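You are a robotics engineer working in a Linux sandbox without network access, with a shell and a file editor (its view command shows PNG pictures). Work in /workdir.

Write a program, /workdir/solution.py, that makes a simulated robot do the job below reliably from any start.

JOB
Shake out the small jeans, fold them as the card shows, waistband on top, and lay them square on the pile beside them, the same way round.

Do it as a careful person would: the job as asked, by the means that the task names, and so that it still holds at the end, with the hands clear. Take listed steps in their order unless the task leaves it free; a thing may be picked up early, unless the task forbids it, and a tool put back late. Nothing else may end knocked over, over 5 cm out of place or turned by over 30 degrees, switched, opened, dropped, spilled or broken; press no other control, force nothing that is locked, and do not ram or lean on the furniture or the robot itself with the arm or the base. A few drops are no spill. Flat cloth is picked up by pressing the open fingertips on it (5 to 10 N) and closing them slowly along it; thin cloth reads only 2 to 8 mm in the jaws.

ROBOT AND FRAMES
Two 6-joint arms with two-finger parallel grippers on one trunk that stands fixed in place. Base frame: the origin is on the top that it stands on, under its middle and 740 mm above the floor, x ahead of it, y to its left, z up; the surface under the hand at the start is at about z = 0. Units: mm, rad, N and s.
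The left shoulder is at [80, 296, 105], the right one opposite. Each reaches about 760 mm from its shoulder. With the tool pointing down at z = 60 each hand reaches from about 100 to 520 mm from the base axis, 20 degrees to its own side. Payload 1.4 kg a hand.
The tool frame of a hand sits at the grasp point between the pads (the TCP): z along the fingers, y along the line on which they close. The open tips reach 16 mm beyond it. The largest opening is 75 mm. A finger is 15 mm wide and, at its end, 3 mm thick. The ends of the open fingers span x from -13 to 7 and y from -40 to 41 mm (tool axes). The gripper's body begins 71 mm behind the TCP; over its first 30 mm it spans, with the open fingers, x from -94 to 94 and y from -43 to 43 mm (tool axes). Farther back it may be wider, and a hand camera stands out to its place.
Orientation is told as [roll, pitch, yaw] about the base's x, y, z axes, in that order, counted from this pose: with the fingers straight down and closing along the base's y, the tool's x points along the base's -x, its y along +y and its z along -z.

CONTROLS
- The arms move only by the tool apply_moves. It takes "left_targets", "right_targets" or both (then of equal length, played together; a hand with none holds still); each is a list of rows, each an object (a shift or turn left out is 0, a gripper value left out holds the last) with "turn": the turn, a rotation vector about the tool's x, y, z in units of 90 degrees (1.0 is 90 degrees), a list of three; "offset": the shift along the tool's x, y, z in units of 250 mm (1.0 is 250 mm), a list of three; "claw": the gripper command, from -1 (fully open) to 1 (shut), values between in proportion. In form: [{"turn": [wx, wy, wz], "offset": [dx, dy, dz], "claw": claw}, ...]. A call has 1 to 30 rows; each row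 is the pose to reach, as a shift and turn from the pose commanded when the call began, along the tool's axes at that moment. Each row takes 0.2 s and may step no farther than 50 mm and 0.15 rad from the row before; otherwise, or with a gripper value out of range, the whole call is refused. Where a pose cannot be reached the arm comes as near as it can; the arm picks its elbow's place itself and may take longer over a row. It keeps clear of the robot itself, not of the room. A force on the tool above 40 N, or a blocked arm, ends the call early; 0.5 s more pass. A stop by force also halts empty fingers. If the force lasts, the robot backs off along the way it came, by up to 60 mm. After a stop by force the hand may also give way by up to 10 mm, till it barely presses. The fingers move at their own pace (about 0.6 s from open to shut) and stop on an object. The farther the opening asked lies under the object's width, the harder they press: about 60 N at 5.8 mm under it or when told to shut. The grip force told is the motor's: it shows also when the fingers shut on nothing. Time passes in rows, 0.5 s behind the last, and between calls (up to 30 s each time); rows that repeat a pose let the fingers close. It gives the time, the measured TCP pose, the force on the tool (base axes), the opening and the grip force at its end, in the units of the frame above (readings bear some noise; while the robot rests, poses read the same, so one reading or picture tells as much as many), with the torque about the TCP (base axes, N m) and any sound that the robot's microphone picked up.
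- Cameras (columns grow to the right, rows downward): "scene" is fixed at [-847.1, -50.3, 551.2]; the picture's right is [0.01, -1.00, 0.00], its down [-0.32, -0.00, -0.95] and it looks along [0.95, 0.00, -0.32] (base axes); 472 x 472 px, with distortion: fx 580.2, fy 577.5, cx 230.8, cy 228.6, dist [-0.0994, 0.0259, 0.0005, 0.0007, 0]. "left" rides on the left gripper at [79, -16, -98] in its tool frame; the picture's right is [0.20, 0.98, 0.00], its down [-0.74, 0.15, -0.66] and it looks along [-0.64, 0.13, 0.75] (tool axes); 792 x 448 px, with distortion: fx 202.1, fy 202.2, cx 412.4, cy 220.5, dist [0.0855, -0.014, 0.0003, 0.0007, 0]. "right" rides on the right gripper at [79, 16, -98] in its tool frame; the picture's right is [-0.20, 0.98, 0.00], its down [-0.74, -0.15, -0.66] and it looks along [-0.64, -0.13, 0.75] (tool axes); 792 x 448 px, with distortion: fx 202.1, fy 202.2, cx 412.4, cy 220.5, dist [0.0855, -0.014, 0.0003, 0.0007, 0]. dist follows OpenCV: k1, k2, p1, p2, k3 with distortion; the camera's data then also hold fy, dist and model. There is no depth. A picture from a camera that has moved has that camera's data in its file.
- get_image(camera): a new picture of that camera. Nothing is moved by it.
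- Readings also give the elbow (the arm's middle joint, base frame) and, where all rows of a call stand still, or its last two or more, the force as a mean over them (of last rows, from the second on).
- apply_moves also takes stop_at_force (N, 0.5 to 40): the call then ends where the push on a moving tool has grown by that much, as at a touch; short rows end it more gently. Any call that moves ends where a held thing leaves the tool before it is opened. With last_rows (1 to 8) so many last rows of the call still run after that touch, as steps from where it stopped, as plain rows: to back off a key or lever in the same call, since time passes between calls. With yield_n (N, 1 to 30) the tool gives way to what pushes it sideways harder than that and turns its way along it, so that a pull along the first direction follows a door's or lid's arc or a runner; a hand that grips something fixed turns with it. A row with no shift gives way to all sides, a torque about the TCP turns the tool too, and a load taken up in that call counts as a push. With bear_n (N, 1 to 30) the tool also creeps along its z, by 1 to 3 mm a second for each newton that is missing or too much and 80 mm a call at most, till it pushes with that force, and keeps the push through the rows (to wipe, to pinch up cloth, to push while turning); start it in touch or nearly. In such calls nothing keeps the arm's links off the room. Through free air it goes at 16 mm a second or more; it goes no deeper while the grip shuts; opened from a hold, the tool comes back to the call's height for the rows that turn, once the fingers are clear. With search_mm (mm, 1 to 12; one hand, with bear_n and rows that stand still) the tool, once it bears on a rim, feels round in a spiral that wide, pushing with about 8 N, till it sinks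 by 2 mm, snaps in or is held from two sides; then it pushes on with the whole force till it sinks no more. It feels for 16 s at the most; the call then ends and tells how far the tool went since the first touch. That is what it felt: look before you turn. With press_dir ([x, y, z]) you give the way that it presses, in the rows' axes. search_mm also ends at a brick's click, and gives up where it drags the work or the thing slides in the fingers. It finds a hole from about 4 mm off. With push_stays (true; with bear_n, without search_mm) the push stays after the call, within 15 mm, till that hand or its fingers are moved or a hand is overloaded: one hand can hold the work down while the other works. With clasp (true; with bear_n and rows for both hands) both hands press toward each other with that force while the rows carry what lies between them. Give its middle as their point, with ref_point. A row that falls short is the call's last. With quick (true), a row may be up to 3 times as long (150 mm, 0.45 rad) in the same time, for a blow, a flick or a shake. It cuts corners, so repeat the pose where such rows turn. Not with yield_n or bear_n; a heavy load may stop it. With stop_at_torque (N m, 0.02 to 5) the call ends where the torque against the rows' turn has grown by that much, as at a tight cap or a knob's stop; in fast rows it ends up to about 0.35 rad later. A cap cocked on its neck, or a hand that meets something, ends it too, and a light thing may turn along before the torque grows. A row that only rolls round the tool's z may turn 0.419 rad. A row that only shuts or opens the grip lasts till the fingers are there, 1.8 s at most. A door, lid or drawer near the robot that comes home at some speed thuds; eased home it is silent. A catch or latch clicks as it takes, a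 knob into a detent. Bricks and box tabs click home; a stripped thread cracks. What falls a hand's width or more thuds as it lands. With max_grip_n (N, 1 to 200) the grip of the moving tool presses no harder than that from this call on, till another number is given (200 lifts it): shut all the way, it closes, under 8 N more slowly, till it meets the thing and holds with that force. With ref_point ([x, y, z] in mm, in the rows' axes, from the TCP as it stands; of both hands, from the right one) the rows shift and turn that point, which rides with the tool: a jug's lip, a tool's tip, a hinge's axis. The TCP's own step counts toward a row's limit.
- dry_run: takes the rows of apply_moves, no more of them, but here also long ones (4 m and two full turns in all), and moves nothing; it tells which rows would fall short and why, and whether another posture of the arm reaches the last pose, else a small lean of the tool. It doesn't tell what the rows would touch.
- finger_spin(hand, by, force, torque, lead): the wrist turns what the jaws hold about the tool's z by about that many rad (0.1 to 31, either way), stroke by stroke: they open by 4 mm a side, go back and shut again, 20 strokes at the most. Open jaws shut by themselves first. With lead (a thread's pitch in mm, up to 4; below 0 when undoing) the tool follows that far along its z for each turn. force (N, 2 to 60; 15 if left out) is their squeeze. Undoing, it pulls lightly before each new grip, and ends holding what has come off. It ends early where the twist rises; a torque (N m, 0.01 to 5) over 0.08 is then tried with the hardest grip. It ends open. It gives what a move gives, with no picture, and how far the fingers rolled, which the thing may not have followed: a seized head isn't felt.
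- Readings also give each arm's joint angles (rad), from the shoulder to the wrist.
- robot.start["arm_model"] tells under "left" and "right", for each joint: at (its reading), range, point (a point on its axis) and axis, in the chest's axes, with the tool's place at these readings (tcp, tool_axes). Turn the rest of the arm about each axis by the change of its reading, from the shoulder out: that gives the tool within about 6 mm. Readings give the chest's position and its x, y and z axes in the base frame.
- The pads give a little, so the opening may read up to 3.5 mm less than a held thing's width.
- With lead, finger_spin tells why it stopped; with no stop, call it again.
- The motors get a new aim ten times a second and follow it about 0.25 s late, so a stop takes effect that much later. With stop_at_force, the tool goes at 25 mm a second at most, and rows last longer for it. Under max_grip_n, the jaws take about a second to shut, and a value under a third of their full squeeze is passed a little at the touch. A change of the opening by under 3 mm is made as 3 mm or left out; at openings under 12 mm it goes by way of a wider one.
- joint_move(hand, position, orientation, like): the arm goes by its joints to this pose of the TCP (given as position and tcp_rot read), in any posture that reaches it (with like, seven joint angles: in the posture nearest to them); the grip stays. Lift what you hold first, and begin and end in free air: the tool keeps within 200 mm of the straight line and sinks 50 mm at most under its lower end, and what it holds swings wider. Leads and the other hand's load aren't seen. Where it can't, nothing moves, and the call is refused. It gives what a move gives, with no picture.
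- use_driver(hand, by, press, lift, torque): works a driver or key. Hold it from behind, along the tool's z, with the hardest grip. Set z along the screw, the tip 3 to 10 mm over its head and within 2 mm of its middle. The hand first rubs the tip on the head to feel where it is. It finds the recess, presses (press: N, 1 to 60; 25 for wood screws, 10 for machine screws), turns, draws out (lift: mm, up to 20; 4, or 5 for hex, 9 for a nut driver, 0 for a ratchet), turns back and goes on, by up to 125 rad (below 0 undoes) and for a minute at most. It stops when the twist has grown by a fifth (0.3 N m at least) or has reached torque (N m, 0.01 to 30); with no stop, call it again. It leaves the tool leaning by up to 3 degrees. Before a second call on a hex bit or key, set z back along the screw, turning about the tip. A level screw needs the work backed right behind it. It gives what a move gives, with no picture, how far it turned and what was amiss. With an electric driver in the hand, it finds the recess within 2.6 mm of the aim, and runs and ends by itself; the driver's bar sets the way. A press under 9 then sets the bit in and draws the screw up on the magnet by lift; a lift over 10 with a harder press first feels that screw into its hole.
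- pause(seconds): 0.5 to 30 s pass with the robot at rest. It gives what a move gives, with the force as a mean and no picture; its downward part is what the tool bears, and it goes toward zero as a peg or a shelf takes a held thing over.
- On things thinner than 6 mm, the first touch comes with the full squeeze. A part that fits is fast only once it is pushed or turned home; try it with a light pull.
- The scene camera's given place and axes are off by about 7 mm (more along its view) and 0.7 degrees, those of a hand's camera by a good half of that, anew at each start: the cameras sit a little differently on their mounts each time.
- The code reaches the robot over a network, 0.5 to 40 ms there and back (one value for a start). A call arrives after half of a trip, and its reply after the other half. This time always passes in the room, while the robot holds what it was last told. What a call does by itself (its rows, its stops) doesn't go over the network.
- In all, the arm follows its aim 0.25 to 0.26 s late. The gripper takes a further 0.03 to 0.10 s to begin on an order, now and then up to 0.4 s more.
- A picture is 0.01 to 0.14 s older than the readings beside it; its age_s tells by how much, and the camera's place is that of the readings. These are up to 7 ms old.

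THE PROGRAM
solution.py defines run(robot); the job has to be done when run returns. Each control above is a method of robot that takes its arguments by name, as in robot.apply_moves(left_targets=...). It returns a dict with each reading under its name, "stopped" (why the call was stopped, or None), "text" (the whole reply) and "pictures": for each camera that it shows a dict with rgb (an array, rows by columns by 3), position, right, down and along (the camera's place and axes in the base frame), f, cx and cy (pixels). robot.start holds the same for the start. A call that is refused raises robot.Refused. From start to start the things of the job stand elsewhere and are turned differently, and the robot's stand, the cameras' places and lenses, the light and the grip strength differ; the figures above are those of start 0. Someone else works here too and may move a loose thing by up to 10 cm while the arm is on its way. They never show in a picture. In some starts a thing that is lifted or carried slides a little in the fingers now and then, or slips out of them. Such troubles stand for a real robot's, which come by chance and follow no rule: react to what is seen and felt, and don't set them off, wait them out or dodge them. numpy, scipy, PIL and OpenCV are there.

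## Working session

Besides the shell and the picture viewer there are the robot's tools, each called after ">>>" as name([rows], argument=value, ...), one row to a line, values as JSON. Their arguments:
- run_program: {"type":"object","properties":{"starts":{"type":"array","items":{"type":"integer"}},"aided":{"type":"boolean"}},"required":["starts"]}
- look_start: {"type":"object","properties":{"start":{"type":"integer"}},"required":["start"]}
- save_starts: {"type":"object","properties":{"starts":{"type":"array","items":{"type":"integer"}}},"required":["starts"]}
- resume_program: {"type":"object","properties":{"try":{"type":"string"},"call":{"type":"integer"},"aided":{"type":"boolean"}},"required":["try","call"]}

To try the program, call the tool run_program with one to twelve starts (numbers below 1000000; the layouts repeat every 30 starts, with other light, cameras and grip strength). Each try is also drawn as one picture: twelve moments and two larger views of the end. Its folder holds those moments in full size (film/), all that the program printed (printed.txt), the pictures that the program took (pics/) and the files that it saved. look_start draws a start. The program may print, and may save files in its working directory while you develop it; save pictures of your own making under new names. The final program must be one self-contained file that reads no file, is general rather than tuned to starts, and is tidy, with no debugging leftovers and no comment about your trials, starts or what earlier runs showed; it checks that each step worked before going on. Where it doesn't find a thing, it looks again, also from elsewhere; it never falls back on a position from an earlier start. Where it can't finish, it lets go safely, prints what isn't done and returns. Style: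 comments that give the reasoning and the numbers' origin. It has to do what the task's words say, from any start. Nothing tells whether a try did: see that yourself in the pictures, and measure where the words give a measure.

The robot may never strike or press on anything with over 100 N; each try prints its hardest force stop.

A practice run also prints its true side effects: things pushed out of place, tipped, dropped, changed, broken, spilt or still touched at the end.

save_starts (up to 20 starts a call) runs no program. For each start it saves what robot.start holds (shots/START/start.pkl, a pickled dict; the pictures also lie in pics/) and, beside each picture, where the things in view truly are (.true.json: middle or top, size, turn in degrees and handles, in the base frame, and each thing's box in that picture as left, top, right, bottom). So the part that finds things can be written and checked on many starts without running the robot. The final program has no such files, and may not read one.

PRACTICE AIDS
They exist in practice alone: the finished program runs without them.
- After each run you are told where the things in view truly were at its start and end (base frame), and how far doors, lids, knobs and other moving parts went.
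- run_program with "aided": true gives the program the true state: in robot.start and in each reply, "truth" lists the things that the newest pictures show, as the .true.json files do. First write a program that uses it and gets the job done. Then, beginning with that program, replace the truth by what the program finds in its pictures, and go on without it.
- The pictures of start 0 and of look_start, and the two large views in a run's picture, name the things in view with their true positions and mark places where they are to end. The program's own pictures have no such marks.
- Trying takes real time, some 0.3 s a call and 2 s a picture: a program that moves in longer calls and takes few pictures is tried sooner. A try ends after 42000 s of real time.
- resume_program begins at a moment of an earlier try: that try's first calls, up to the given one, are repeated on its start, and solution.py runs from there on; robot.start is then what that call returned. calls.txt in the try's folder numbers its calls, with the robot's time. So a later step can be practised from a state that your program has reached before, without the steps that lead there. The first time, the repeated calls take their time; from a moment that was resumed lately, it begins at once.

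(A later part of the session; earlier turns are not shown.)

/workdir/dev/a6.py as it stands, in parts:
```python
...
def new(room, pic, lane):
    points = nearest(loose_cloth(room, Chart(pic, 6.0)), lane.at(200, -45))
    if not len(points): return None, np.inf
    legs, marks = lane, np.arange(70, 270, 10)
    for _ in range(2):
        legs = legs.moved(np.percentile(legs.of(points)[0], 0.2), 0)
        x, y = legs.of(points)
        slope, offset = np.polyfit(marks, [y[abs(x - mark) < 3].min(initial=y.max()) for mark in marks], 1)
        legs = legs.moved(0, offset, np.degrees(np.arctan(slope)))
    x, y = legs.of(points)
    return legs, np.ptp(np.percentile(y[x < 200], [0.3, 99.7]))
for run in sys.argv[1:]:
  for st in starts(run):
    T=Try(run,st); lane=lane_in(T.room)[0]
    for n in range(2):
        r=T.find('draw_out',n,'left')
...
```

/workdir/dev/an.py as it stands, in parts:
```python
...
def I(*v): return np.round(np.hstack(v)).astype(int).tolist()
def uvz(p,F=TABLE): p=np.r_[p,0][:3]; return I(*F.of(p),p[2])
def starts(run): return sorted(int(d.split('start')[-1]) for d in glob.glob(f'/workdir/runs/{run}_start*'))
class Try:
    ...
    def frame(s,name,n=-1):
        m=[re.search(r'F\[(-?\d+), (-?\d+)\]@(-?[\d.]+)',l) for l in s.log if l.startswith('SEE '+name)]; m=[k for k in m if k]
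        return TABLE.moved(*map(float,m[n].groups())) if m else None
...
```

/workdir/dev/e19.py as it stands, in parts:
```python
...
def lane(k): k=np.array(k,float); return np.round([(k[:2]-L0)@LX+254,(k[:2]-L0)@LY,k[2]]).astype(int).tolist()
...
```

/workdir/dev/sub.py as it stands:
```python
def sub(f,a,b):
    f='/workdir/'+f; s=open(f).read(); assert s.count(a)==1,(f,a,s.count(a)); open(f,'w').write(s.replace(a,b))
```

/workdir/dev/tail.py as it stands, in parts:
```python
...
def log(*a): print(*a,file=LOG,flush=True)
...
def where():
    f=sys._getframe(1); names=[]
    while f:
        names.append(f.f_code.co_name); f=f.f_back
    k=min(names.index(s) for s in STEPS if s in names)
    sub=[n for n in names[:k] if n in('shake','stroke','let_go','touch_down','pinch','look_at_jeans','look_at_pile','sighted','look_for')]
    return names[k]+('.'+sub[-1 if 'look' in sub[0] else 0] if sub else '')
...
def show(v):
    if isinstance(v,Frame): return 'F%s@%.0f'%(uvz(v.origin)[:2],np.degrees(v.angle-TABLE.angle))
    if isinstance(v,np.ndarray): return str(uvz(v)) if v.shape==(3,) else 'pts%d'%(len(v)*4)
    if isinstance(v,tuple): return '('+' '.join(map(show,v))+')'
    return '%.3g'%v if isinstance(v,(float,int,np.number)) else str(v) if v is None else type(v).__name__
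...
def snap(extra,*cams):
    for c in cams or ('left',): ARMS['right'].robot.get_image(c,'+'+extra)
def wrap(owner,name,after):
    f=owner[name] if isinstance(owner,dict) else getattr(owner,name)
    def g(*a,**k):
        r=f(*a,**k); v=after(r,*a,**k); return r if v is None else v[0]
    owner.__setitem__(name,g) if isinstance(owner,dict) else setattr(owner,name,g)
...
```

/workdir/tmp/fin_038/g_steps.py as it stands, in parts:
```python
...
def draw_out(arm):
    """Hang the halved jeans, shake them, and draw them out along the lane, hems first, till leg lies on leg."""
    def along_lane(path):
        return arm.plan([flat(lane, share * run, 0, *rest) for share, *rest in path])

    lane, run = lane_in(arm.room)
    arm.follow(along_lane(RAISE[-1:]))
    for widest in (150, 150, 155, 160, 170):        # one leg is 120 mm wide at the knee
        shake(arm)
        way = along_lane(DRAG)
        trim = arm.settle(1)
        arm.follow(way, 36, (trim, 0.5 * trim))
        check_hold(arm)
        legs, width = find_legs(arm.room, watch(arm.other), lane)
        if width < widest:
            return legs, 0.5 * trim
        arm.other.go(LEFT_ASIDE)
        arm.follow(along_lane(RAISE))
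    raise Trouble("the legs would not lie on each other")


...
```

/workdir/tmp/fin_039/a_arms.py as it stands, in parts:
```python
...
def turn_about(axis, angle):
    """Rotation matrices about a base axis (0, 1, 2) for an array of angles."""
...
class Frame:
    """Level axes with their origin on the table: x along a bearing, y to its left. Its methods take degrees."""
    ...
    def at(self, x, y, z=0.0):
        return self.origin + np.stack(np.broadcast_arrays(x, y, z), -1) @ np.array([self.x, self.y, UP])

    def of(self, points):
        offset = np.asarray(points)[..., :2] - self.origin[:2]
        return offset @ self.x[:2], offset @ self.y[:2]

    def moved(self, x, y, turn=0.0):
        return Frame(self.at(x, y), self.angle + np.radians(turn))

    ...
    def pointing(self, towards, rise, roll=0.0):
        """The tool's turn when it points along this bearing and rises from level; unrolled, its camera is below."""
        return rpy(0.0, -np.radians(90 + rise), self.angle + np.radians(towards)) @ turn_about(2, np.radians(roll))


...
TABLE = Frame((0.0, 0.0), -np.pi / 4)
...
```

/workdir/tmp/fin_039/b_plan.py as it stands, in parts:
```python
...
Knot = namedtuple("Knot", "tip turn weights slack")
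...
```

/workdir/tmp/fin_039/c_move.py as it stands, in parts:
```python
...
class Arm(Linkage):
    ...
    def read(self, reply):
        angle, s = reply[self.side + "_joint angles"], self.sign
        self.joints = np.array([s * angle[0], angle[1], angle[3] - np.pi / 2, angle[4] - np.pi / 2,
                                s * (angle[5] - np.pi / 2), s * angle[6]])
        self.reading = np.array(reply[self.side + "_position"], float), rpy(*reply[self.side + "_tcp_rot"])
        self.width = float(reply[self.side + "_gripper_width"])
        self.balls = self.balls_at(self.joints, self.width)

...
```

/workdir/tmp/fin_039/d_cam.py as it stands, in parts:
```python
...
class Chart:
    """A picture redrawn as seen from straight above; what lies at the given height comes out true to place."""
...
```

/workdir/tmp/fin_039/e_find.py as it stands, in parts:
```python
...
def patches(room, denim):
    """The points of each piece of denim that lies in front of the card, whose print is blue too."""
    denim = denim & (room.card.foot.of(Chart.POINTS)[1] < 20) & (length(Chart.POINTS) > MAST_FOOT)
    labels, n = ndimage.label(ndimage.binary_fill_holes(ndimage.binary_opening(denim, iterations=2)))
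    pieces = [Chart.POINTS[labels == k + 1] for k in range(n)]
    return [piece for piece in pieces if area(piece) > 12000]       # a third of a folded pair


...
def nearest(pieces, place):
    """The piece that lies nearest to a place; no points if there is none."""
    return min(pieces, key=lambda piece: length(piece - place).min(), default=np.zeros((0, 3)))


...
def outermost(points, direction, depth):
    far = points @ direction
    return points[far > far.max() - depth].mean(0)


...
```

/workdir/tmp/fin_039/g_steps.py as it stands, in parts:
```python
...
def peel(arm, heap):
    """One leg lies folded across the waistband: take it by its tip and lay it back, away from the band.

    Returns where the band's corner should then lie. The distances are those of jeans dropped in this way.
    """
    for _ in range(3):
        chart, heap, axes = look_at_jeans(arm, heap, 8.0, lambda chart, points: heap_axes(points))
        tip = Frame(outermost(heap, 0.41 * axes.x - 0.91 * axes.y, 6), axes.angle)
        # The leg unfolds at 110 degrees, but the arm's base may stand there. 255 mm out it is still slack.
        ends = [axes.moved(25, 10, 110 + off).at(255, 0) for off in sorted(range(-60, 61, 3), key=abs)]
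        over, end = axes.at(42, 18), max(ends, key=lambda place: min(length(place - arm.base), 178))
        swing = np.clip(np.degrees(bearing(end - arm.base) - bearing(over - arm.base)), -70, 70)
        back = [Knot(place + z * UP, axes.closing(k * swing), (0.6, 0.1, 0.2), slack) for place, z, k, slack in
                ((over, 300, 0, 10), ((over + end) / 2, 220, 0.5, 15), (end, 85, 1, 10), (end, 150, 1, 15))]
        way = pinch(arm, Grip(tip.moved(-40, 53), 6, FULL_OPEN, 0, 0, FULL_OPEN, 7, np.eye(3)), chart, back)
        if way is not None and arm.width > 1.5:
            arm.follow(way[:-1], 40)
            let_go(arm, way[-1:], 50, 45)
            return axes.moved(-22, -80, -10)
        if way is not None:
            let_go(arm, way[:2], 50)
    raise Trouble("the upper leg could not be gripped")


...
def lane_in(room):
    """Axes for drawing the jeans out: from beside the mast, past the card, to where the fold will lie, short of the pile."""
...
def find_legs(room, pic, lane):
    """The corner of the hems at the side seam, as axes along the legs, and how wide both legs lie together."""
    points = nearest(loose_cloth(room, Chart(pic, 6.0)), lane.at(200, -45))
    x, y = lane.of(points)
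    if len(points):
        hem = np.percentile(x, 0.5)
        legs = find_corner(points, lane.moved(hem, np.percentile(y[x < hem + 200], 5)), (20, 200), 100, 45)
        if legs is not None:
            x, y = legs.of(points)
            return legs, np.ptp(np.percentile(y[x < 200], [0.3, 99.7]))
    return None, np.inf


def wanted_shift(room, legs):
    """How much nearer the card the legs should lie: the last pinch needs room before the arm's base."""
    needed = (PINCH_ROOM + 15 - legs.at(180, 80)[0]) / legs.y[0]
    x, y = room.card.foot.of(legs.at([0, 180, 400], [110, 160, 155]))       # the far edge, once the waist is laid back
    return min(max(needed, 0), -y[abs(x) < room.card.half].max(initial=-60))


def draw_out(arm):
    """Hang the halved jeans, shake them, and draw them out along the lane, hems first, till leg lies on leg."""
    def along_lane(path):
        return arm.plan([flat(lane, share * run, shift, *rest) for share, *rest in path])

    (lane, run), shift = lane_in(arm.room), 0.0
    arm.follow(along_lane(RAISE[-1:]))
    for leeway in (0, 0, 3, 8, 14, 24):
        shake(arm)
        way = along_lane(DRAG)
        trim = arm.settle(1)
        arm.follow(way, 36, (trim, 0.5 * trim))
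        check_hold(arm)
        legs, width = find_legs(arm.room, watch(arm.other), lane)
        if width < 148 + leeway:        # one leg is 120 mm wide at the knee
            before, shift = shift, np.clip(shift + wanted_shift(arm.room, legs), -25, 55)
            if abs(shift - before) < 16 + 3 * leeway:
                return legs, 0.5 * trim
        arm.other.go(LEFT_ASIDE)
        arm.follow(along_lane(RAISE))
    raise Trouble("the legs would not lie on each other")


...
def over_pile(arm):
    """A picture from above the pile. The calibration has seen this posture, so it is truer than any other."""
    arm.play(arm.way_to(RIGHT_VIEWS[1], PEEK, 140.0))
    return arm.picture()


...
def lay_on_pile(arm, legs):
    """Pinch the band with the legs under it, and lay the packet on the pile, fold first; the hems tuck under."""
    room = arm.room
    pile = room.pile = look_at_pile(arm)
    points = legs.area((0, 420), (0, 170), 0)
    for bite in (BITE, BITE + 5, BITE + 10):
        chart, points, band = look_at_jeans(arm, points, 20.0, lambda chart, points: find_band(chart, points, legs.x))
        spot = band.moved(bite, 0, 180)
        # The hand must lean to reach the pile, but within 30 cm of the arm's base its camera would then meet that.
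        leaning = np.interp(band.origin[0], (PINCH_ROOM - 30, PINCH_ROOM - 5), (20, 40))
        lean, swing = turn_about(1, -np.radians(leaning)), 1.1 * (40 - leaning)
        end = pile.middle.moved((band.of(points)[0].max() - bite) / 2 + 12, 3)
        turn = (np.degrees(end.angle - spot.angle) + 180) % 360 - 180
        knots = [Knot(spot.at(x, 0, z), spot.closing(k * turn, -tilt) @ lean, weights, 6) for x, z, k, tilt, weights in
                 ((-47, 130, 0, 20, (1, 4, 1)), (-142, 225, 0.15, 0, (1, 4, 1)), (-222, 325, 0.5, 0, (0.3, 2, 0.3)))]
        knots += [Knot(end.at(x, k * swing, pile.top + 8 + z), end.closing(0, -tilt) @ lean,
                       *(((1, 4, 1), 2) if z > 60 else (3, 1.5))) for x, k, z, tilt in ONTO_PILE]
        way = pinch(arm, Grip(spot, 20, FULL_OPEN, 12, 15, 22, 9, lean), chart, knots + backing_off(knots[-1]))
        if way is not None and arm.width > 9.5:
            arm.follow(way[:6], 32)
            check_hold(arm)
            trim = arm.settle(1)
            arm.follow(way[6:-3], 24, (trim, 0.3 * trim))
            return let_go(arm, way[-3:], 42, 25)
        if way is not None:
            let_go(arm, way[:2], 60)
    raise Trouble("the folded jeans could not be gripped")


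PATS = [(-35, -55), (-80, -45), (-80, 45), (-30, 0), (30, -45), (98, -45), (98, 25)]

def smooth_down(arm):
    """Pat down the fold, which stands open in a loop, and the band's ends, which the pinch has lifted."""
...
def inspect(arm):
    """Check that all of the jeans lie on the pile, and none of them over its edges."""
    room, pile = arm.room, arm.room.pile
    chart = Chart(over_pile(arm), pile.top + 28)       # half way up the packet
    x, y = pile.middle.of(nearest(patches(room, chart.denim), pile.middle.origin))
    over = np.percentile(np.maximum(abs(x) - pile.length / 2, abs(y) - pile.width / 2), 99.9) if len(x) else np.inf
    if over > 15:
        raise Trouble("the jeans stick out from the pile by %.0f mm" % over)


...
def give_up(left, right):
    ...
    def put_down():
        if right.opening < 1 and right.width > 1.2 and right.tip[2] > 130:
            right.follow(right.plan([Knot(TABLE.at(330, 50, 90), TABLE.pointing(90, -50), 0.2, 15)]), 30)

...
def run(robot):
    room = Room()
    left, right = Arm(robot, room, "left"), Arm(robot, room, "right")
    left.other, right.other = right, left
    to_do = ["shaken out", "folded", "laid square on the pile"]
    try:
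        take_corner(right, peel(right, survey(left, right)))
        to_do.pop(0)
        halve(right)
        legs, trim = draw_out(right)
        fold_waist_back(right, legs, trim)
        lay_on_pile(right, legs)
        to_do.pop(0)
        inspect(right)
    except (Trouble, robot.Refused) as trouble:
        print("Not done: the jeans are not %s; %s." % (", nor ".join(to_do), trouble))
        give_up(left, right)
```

View /workdir/tmp/a.png

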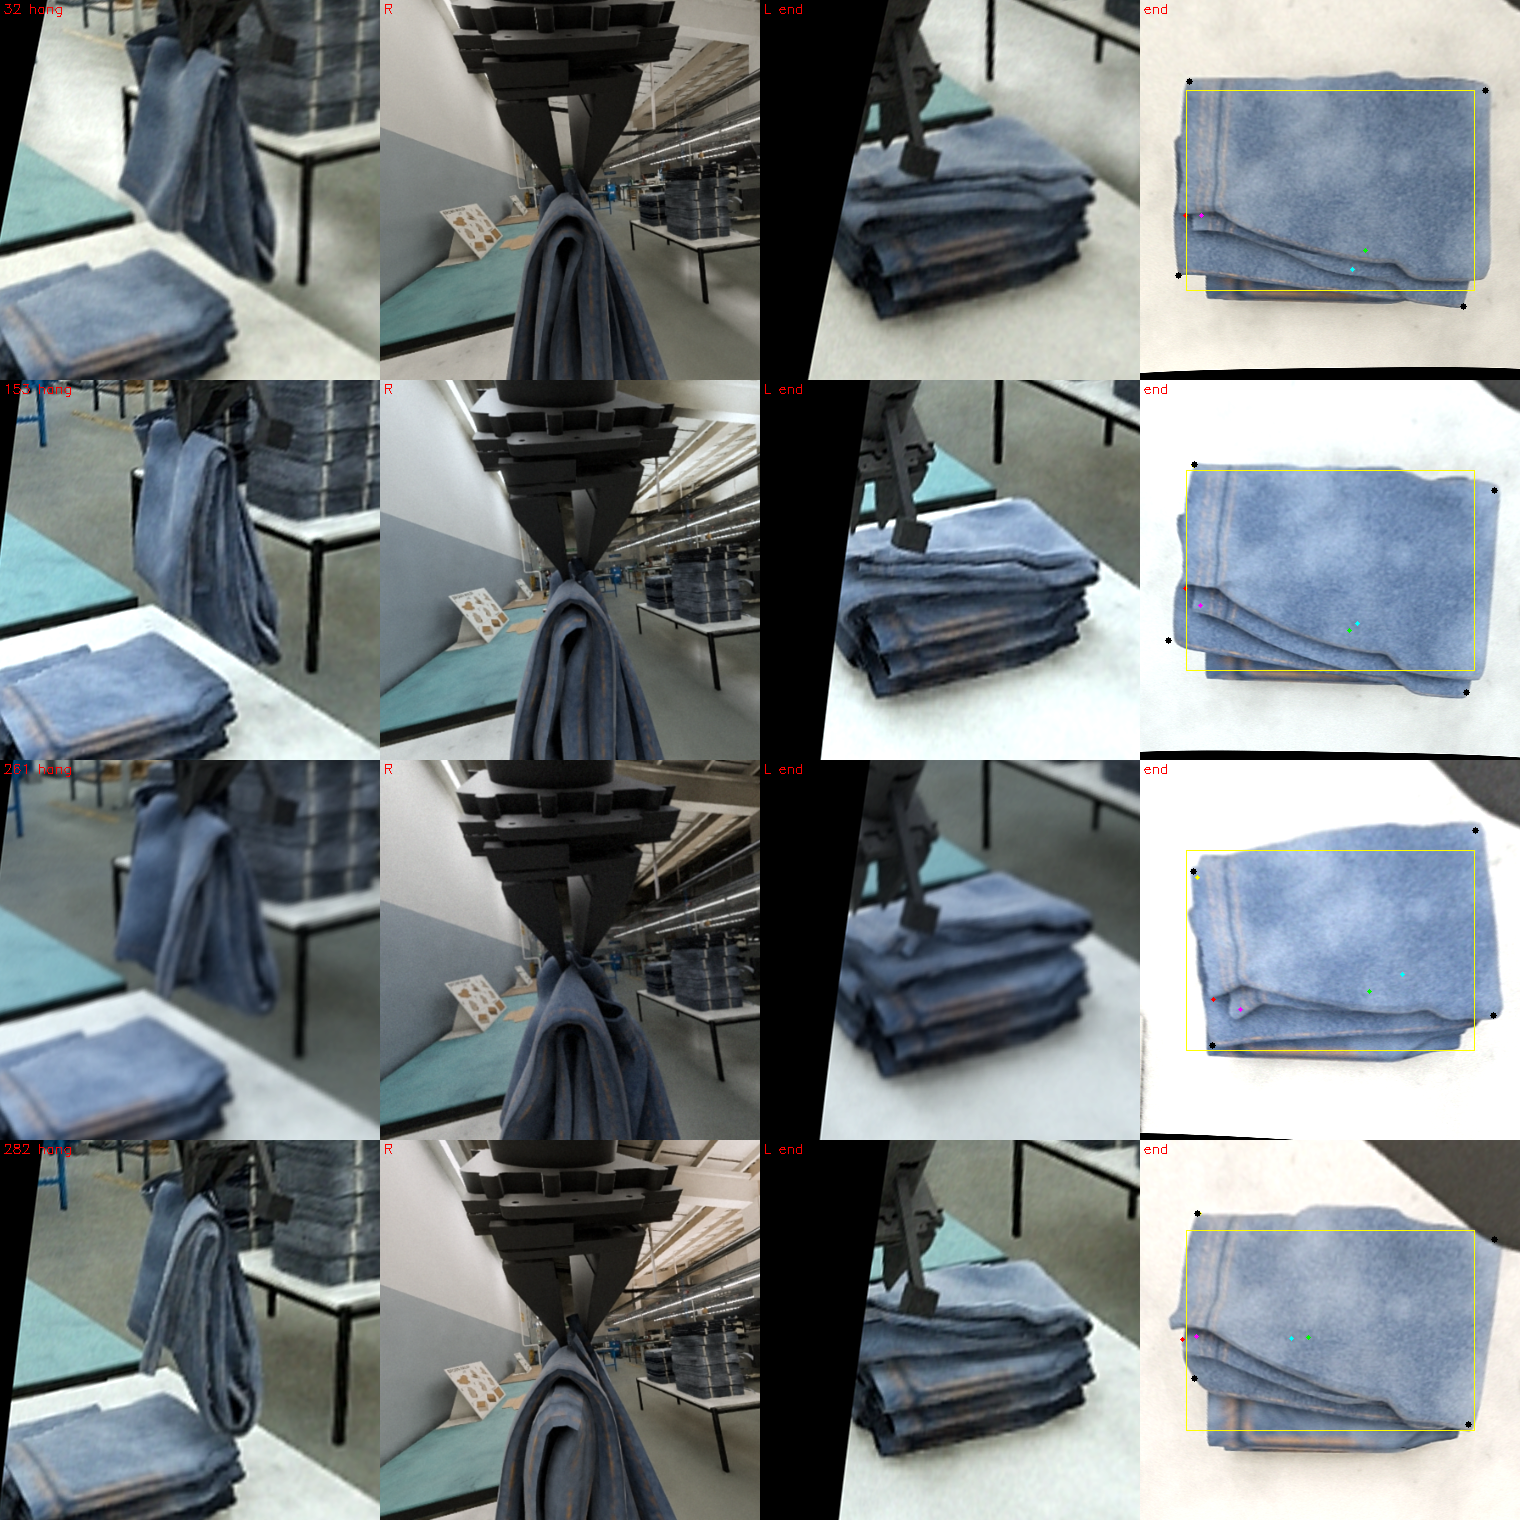

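```bash
cd /workdir && cat > dev/b1.py <<'E'
exec(open('/workdir/dev/an.py').read())
for run in sys.argv[1:]:
  for st in starts(run):
    T=Try(run,st); lane,r=lane_in(T.room); o=[]
    n=len([l for l in T.log if l.startswith('SEE find_legs (F')])
    for k in range(n):
        f=T.frame('find_legs',k); o.append(I(*lane.of(f.origin),lane.of(f.at(180,0))[1],np.degrees(f.angle-lane.angle),wanted_shift(T.room,f)))
    b=T.frame('find_band')
    print(st,'lane',uvz(lane.origin)[:2],round(np.degrees(lane.angle-TABLE.angle)),round(r),'clear',round(-T.room.card.foot.of(TABLE.at(430,0))[1]),o,b and I(b.origin[:2]))
E
python3 dev/b1.py 039; cat fin/d_cam.py | sed -n 1,110p
```

```text
32 lane [26, 150] 0 496 clear 250 [[63, -63, -88, -8, 4]] [301, -108]
83 lane [26, 141] -6 507 clear 199 [[61, -96, -127, -10, 29], [72, -76, -100, -8, 5]] [269, -148]
105 lane [26, 138] -6 507 clear 185 [[58, -25, -77, -17, 24]] None
153 lane [26, 140] -6 507 clear 198 [[78, -98, -119, -7, 44], [95, -45, -69, -8, -4]] [300, -136]
174 lane [26, 146] -6 507 clear 204 [[82, -102, -120, -6, 50], [64, -59, -70, -4, 7]] [281, -103]
200 lane [26, 150] -3 515 clear 223 [] None
210 lane [3, 150] -5 478 clear 214 [[85, -118, -132, -4, 60], [81, -56, -73, -5, 13]] [288, -98]
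229 lane [26, 150] -2 501 clear 227 [[60, -88, -103, -5, 16], [79, -65, -83, -6, 0]] [301, -108]
261 lane [26, 138] -6 507 clear 191 [[105, -93, -114, -7, 33], [100, -77, -88, -4, 15]] [294, -164]
282 lane [26, 150] 0 515 clear 277 [[75, -73, -98, -8, 2]] [305, -114]
341 lane [26, 143] -6 507 clear 201 [[69, -92, -116, -8, 50], [74, -39, -64, -8, -2]] [305, -127]
352 lane [26, 150] -5 507 clear 212 [[82, -83, -106, -8, 28], [67, -58, -79, -7, 12]] [293, -112]
# ------------------------------------------------------------------ seeing
# What the hand hides of the right camera's picture with the jaws at PEEK (pixels); the left one is its mirror image.
HAND_OUTLINE = np.array([(390, 196), (430, 180), (508, 280), (526, 330), (562, 328), (562, 448), (284, 448),
                         (284, 360), (330, 328), (334, 293)])


def axes_of(pic):
    return np.array([pic["right"], pic["down"], pic["along"]], float)


def pixels(pic, sights):
    """Where directions in the camera's axes fall in its picture; those behind or far beside it fall outside."""
    depth = sights[..., 2]
    x, y = sights[..., 0] / np.maximum(depth, 1e-6), sights[..., 1] / np.maximum(depth, 1e-6)
    k1, k2, p1, p2, k3 = pic["dist"]
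    r2 = x * x + y * y
    g = 1 + r2 * (k1 + r2 * (k2 + r2 * k3))
    u = pic["f"] * (x * g + 2 * p1 * x * y + p2 * (r2 + 2 * x * x)) + pic["cx"]
    v = pic["fy"] * (y * g + p1 * (r2 + 2 * y * y) + 2 * p2 * x * y) + pic["cy"]
    return np.where(((depth < 1) | (r2 > 4.4))[..., None], -1e4, np.stack([u, v], -1))      # the lens model ends at 4.4


def unhidden(side, shape):
    """Where a hand's picture shows the room."""
    free = np.zeros(shape[:2], np.uint8)
    free[2:-2, 2:-2] = 1
    return cv2.fillPoly(free, [HAND_OUTLINE * [-1, 1] + [825, 0] if side == "left" else HAND_OUTLINE], 0)


def sampled(pic, points):
    """The colours that a picture shows at a grid of places, and which of them it sees."""
    rgb = cv2.GaussianBlur(pic["rgb"].astype(np.float32), (0, 0), 0.6)
    uv = pixels(pic, (points - pic["position"]) @ axes_of(pic).T).astype(np.float32)
    seen = cv2.remap(unhidden(pic["side"], rgb.shape), uv, None, cv2.INTER_NEAREST) > 0
    return cv2.remap(rgb, uv, None, cv2.INTER_LINEAR), seen


class Chart:
    """A picture redrawn as seen from straight above; what lies at the given height comes out true to place."""
    CELL = 2.0
    POINTS = TABLE.at(*np.meshgrid(np.arange(-200, 1000, CELL), np.arange(-280, 500, CELL), indexing="ij"))

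    def __init__(self, pic, height):
        self.height, self.eye = height, pic["position"]
        self.rgb, self.seen = sampled(pic, self.POINTS + height * UP)
        self.seen &= length((self.POINTS - pic["position"])[..., :2]) < 2.0 * pic["position"][2]    # not too slanting
        # Blue against red, counted from the light table's, doesn't change with shade or colour cast.
        blue, light = np.log((self.rgb[..., 2] + 8) / (self.rgb[..., 0] + 8)), self.rgb.sum(-1)
        if not self.seen.any():
            raise Trouble("the camera doesn't show the table")
        self.cast = pic.get("cast") or np.median(blue[self.seen & (light >= np.percentile(light[self.seen], 70))])
        self.blue = blue - self.cast
        self.light = light / (np.percentile(light[self.seen], 80) + 1)
        # Denim has 0.3 to 0.6; closing bridges its yellow stitches.
        self.denim = ndimage.binary_closing(self.seen & (ndimage.gaussian_filter(self.blue, 0.7) > 0.14), iterations=2)


def viewpoint(arm, points, avoid=()):
    """A posture from which the hand's camera sees all these points, from as near and as steeply as it can."""
    lens = arm.robot.start["pictures"][arm.side]
    free = ndimage.distance_transform_edt(unhidden(arm.side, lens["rgb"].shape))

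    def merit(q):
        place, axes = arm.camera_on(*arm.pose_at(q))
        sight = points - place[:, None]
        far, uv = length(sight), pixels(lens, sight @ np.swapaxes(axes, 1, 2))
        margin = ndimage.map_coordinates(free, [uv[..., 1], uv[..., 0]], order=0)
        balls, radii = arm.balls_at(q)
        balls = balls[:, None, 16:] - place[:, None, None]
        along = np.clip((balls * sight[:, :, None]).sum(-1) / far[..., None] ** 2, 0, 1)
        hidden = (length(balls - along[..., None] * sight[:, :, None]) < radii[16:]).any(-1)
        sharp = (sight[..., 2] / far) ** 2 * 400 / np.maximum(far, 220)
        value = (np.clip(margin / 20, 0, 1) * ~hidden * (3 + sharp)).mean(-1) - 0.1 * abs(q - arm.aim).max(-1)
        for taken in avoid:
            value -= np.maximum(1 - length(place - taken) / 120, 0)
        return np.where(arm.room.clearance(arm, q, PEEK, 110.0) > 22, value, -9)

    rng = np.random.default_rng(0)
    q = rng.uniform([-1.0, -1.2, -1.0, -1.6, -1.2, -1.95], [1.0, 0.8, 1.0, -0.12, 1.2, 1.95], (2500, 6))
    q[:, 0] += bearing(points.mean(0) - arm.base)
    for spread in (0.3, 0.2, 0.1):
        best = q[np.argsort(-merit(q))[:12]]
        q = np.vstack([best, np.repeat(best, 50, 0) + rng.normal(0, spread, (600, 6))])
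        q = np.clip(q, Q_LOW + 0.03, Q_HIGH - 0.03)
    return q[merit(q).argmax()]


def look_for(arm, points, find, name):
    """What find makes of a picture of these points. While it gives None, the hand looks again from elsewhere."""
    places = []
    for _ in range(3):
        arm.go(viewpoint(arm, points, places))
        pic = arm.picture()
        found = find(pic)
        if found is not None:
            return found
        places.append(pic["position"])
        points = points + 0.3 * (points - points.mean(0))
    raise Trouble("%s was not found" % name)


# ------------------------------------------------------------------ calibration
# The hand lies degrees from where it is read, which is centimetres in a picture from 40 cm. The table's mottling
# must look the same from every posture; that gives the joints' hidden angles, and so the true camera and fingertips.
def corrected(arm, pic, bias, shift, mount):
    """A picture as told by the robot, with its camera where a further bias and shift and this mount put it."""
    p0, R0 = arm.reading_at(pic["joints"])
    p1, R1 = arm.pose_at(pic["joints"] + bias)
    off = arm.camera_on(p1 + shift + R1 @ mount[:3], R1)[0] - arm.camera_on(p0, R0)[0]
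    right, down, along = axes_of(pic) @ (R1 @ rotmat(mount[3:]) @ R0.T).T
```

```bash
cd /workdir && cat > tmp/ed.py <<'E'
exec(open('/workdir/dev/sub.py').read())
g='fin/g_steps.py'
sub(g,"tip = Frame(outermost(heap, 0.41 * axes.x - 0.91 * axes.y, 6), axes.angle)",
      "tip = Frame(outermost(heap[axes.of(heap)[0] < 60], axes.moved(0, 0, -66).x, 6), axes.angle)")
s=open('/workdir/'+g).read()
a=s.index("    x, y = lane.of(points)\n    if len(points):\n        hem"); b=s.index("def wanted_shift")
s=s[:a]+'''    if not len(points):
        return None, np.inf
    legs, marks = lane, np.arange(70, 270, 10)      # the side seam is straight from the hem, which may curl, to the thigh
    for _ in range(2):
        legs = legs.moved(np.percentile(legs.of(points)[0], 0.2), 0)
        x, y = legs.of(points)
        slope, offset = np.polyfit(marks, [y[abs(x - mark) < 3].min(initial=y.max()) for mark in marks], 1)
        legs = legs.moved(0, offset, np.degrees(np.arctan(slope)))
    x, y = legs.of(points)
    return legs, np.ptp(np.percentile(y[x < 200], [0.3, 99.7])) if abs(legs.angle - lane.angle) < 0.4 else np.inf


'''+s[b:]
open('/workdir/'+g,'w').write(s)
sub(g,"    (lane, run), shift = lane_in(arm.room), 0.0\n",
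"    lane, run = lane_in(arm.room)\n    shift = np.clip(wanted_shift(arm.room, lane.moved(75, -85, -7)), 0, 45)      # the side seam trails 85 mm beside the hand\n")
sub(g,"Knot(TABLE.at(330, 50, 90), TABLE.pointing(90, -50), 0.2, 15)","Knot(TABLE.at(400, 110, 90), TABLE.pointing(60, -60), 0.2, 15)")
sub(g,"PATS = [(-35, -55), (-80, -45), (-80, 45), (-30, 0), (30, -45), (98, -45), (98, 25)]","PATS = [(-35, -55), (-80, -45), (-80, 45), (30, -45), (60, 25), (98, 25)]")
sub(g,'''    chart = Chart(over_pile(arm), pile.top + 28)       # half way up the packet
    x, y = pile.middle.of(nearest(patches(room, chart.denim), pile.middle.origin))
''','''    pic = over_pile(arm)
    denim = Chart(pic, pile.top + 8).denim & Chart(pic, pile.top + 45).denim       # its underside and its top, as in find_pile
    x, y = pile.middle.of(nearest(patches(room, denim), pile.middle.origin))
''')
sub(g,"        to_do.pop(0)\n        inspect(right)","        to_do.pop(0)\n        smooth_down(right)\n        inspect(right)")
sub(g,"/ 2 + 12, 3)","/ 2 + 15, 9)")
sub(g,"lean, swing = turn_about(1, -np.radians(leaning)), 1.1 * (40 - leaning)","lean, swing = turn_about(1, -np.radians(leaning)), 1.1 * (32 - leaning)")
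E
python3 tmp/ed.py; cat > dev/x13.py <<'E'


wrap(Arm,'squeeze',lambda r,a,w:(log('SQ',a.side,w,a.width),snap('sq','left','right') if a.side=='right' else None)[3:] or None)
wrap(G,'wanted_shift',lambda r,*a:log('SEE wanted_shift',show(r)))
wrap(Arm,'settle',lambda r,a,*_:snap('over','right') if where()=='lay_on_pile' else None)
if N%2:
    ONTO_PILE=[(-208,1,245,25),(-205,1,188,35),(-175,0.85,155,40),(-115,0.55,122,45),(-58,0.3,90,50),(-18,0.1,55,58),(0,0,22,60)]
def after_run():
    log('END',REC[-1]['truth']); snap('up')
_inspect=inspect
def inspect(a):
    try: _inspect(a)
    except Trouble as t: print(t)
E
dev/mk.sh tail x13; C=200 dev/dry.sh 2 34 | tail -42; ls runs | sed 's/_start.*//' | uniq -c | tail -3; for r in 034 036 037 038 039; do ls -d runs/${r}_* | sed 's/.*start//' ; done | awk '{print $1%30}' | sort -n | uniq -c | tr '\n' ';'
```

```text
  plan grip_flat gap [107] tip [0, 0, 1, 0, 0, 0] turn ['1/2/2', '2/4/4', '6/5/5', '3/7/7', '3/7/7', '1/8/8']
  plan grip_flat gap [59] tip [0, 0, 0, 0, 0, 0] turn ['1/1/2', '1/0/1', '1/0/1', '3/1/3', '0/1/1', '2/1/2']
SQ left 0 7.0
  plan grip_flat gap [60] tip [0, 0, 0, 0, 0, 0] turn ['5/9/9', '2/4/5', '6/4/6', '4/2/4', '3/2/3', '3/1/3']
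SQ right 75.0 75.0
SQ right 0 7.0
SQ left 45 45.0
  plan grip_flat gap [17] tip [0, 0] turn ['1/1/1', '4/21/21']
  plan draw_out gap [110] tip [0, 0] turn ['4/1/4', '6/2/6']
  plan draw_out gap [33] tip [0, 0, 0, 0, 0, 0, 0, 0] turn ['3/2/2', '4/2/4', '3/1/2', '1/1/2', '0/2/2', '2/1/2', '4/1/4', '7/1/7']
  plan fold_waist_back gap [7] tip [0, 0, 0, 0, 0, 0, 0, 0] turn ['4/3/3', '19/24/26', '14/13/14', '4/4/5', '4/4/5', '6/6/1', '3/3/2', '1/1/1']
  plan fold_waist_back gap [29] tip [1, 0, 0, 0] turn ['1/3/3', '1/3/3', '10/5/8', '10/7/12']
  plan lay_on_pile.pinch gap [23] tip [0, 0, 0, 0, 0, 0, 0, 0, 0, 0, 0, 0, 0, 0, 0, 0, 0] turn ['4/1/4', '0/0/0', '0/0/0', '1/0/1', '0/1/1', '3/3/3', '2/5/6', '12/2/12', '9/4/9', '1/1/1', '2/1/2', '5/
  plan smooth_down gap [37] tip [0, 0, 0, 0, 0, 0, 0, 0, 0, 0, 0, 0, 0, 0, 0, 0, 0, 0] turn ['5/2/5', '1/1/1', '5/3/6', '3/2/3', '3/2/3', '4/2/4', '5/2/5', '12/4/12', '5/3/6', '7/4/8', '2/1/2', '7/3/7
END {'name': 'small jeans', 'centre': [198.0, -84.0, 19.0], 'corners': [[83.0, 58.0, 20.0], [123.0, -365.0, 10.0], [227.0, -360.0, 9.0], [285.0, 9.0, 30.0]], 'top_z': 74.0, 'own_corners': [[123.0, -36
  move inspect r 11 t 170.8 cpu 0.0 wall 23 tip [732, 29, 346] err [0, 0, 0] F [0, 0, 0] w 14.0 
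cpu 21.5
== 34
  plan peel.pinch gap [23] tip [0, 0, 0, 0, 0, 0, 0, 1, 1] turn ['3/3/4', '0/0/0', '0/0/0', '0/0/0', '1/0/1', '19/32/37', '13/23/26', '4/18/18', '5/24/25']
  plan take_corner.pinch gap [20] tip [0, 0, 0, 0, 0, 0, 0, 0] turn ['2/3/4', '0/0/0', '0/0/0', '0/1/1', '0/0/0', '5/3/5', '6/7/7', '13/6/14']
  plan spread gap [32] tip [0, 0, 0, 0, 0, 0, 0] turn ['2/1/3', '3/7/7', '7/4/9', '13/11/17', '4/3/5', '1/1/1', '1/4/5']
  plan join_corners gap [31] tip [0, 0, 0] turn ['1/5/5', '1/3/3', '4/33/33']
  plan join_corners gap [75] tip [0, 0, 0] turn ['4/9/8', '3/18/18', '2/10/10']
  plan join_corners gap [73] tip [0, 0] turn ['1/2/2', '0/5/5']
  plan hoist gap [56] tip [0, 0, 0, 0, 0] turn ['3/2/3', '10/10/13', '9/14/14', '3/7/7', '2/1/2']
  plan grip_flat gap [107] tip [0, 0, 1, 0, 0, 0] turn ['1/2/2', '2/4/4', '6/5/5', '3/7/7', '3/7/7', '1/8/8']
  plan grip_flat gap [59] tip [0, 0, 0, 0, 0, 0] turn ['1/1/2', '1/0/1', '1/0/1', '3/1/3', '0/1/1', '2/1/2']
SQ left 0 7.0
  plan grip_flat gap [60] tip [0, 0, 0, 0, 0, 0] turn ['5/9/9', '2/4/5', '6/4/6', '4/2/4', '3/2/3', '3/1/3']
SQ right 75.0 75.0
SQ right 0 7.0
SQ left 45 45.0
  plan grip_flat gap [17] tip [0, 0] turn ['1/1/1', '4/21/21']
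  plan draw_out gap [110] tip [0, 0] turn ['4/1/4', '6/2/6']
  plan draw_out gap [33] tip [0, 0, 0, 0, 0, 0, 0, 0] turn ['3/2/2', '4/2/4', '3/1/2', '1/1/2', '0/2/2', '2/1/2', '4/1/4', '7/1/7']
  plan fold_waist_back gap [7] tip [0, 0, 0, 0, 0, 0, 0, 0] turn ['4/3/3', '19/24/26', '14/13/14', '4/4/5', '4/4/5', '6/6/1', '3/3/2', '1/1/1']
  plan fold_waist_back gap [29] tip [1, 0, 0, 0] turn ['1/3/3', '1/3/3', '10/5/8', '10/7/12']
  plan lay_on_pile.pinch gap [24] tip [0, 0, 0, 0, 0, 0, 0, 0, 0, 0, 0, 0, 0, 0, 0, 0, 0, 0] turn ['4/1/4', '0/0/0', '0/0/0', '1/0/1', '0/1/1', '3/3/3', '2/6/6', '12/3/12', '9/1/9', '1/1/0', '1/1/2', 
  plan smooth_down gap [37] tip [0, 0, 0, 0, 0, 0, 0, 0, 0, 0, 0, 0, 0, 0, 0, 0, 0, 0] turn ['5/2/5', '1/1/1', '5/3/6', '3/2/3', '3/2/3', '4/2/4', '5/2/5', '12/4/12', '5/3/6', '7/4/8', '2/1/2', '7/3/7
END {'name': 'small jeans', 'centre': [185.0, -111.0, 19.0], 'corners': [[53.0, 14.0, 20.0], [148.0, -400.0, 10.0], [250.0, -381.0, 9.0], [259.0, -7.0, 30.0]], 'top_z': 74.0, 'own_corners': [[148.0, -
  move inspect r 11 t 172.0 cpu 0.0 wall 21 tip [732, 29, 346] err [0, 0, 0] F [0, 0, -1] w 14.0 
cpu 20.6
     12 037
     12 038
     12 039
      5 0;      5 2;      5 3;      4 5;      1 11;      5 12;      4 14;      5 15;      1 19;      5 20;      5 21;      5 22;      5 23;      1 24;      4 27;
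```

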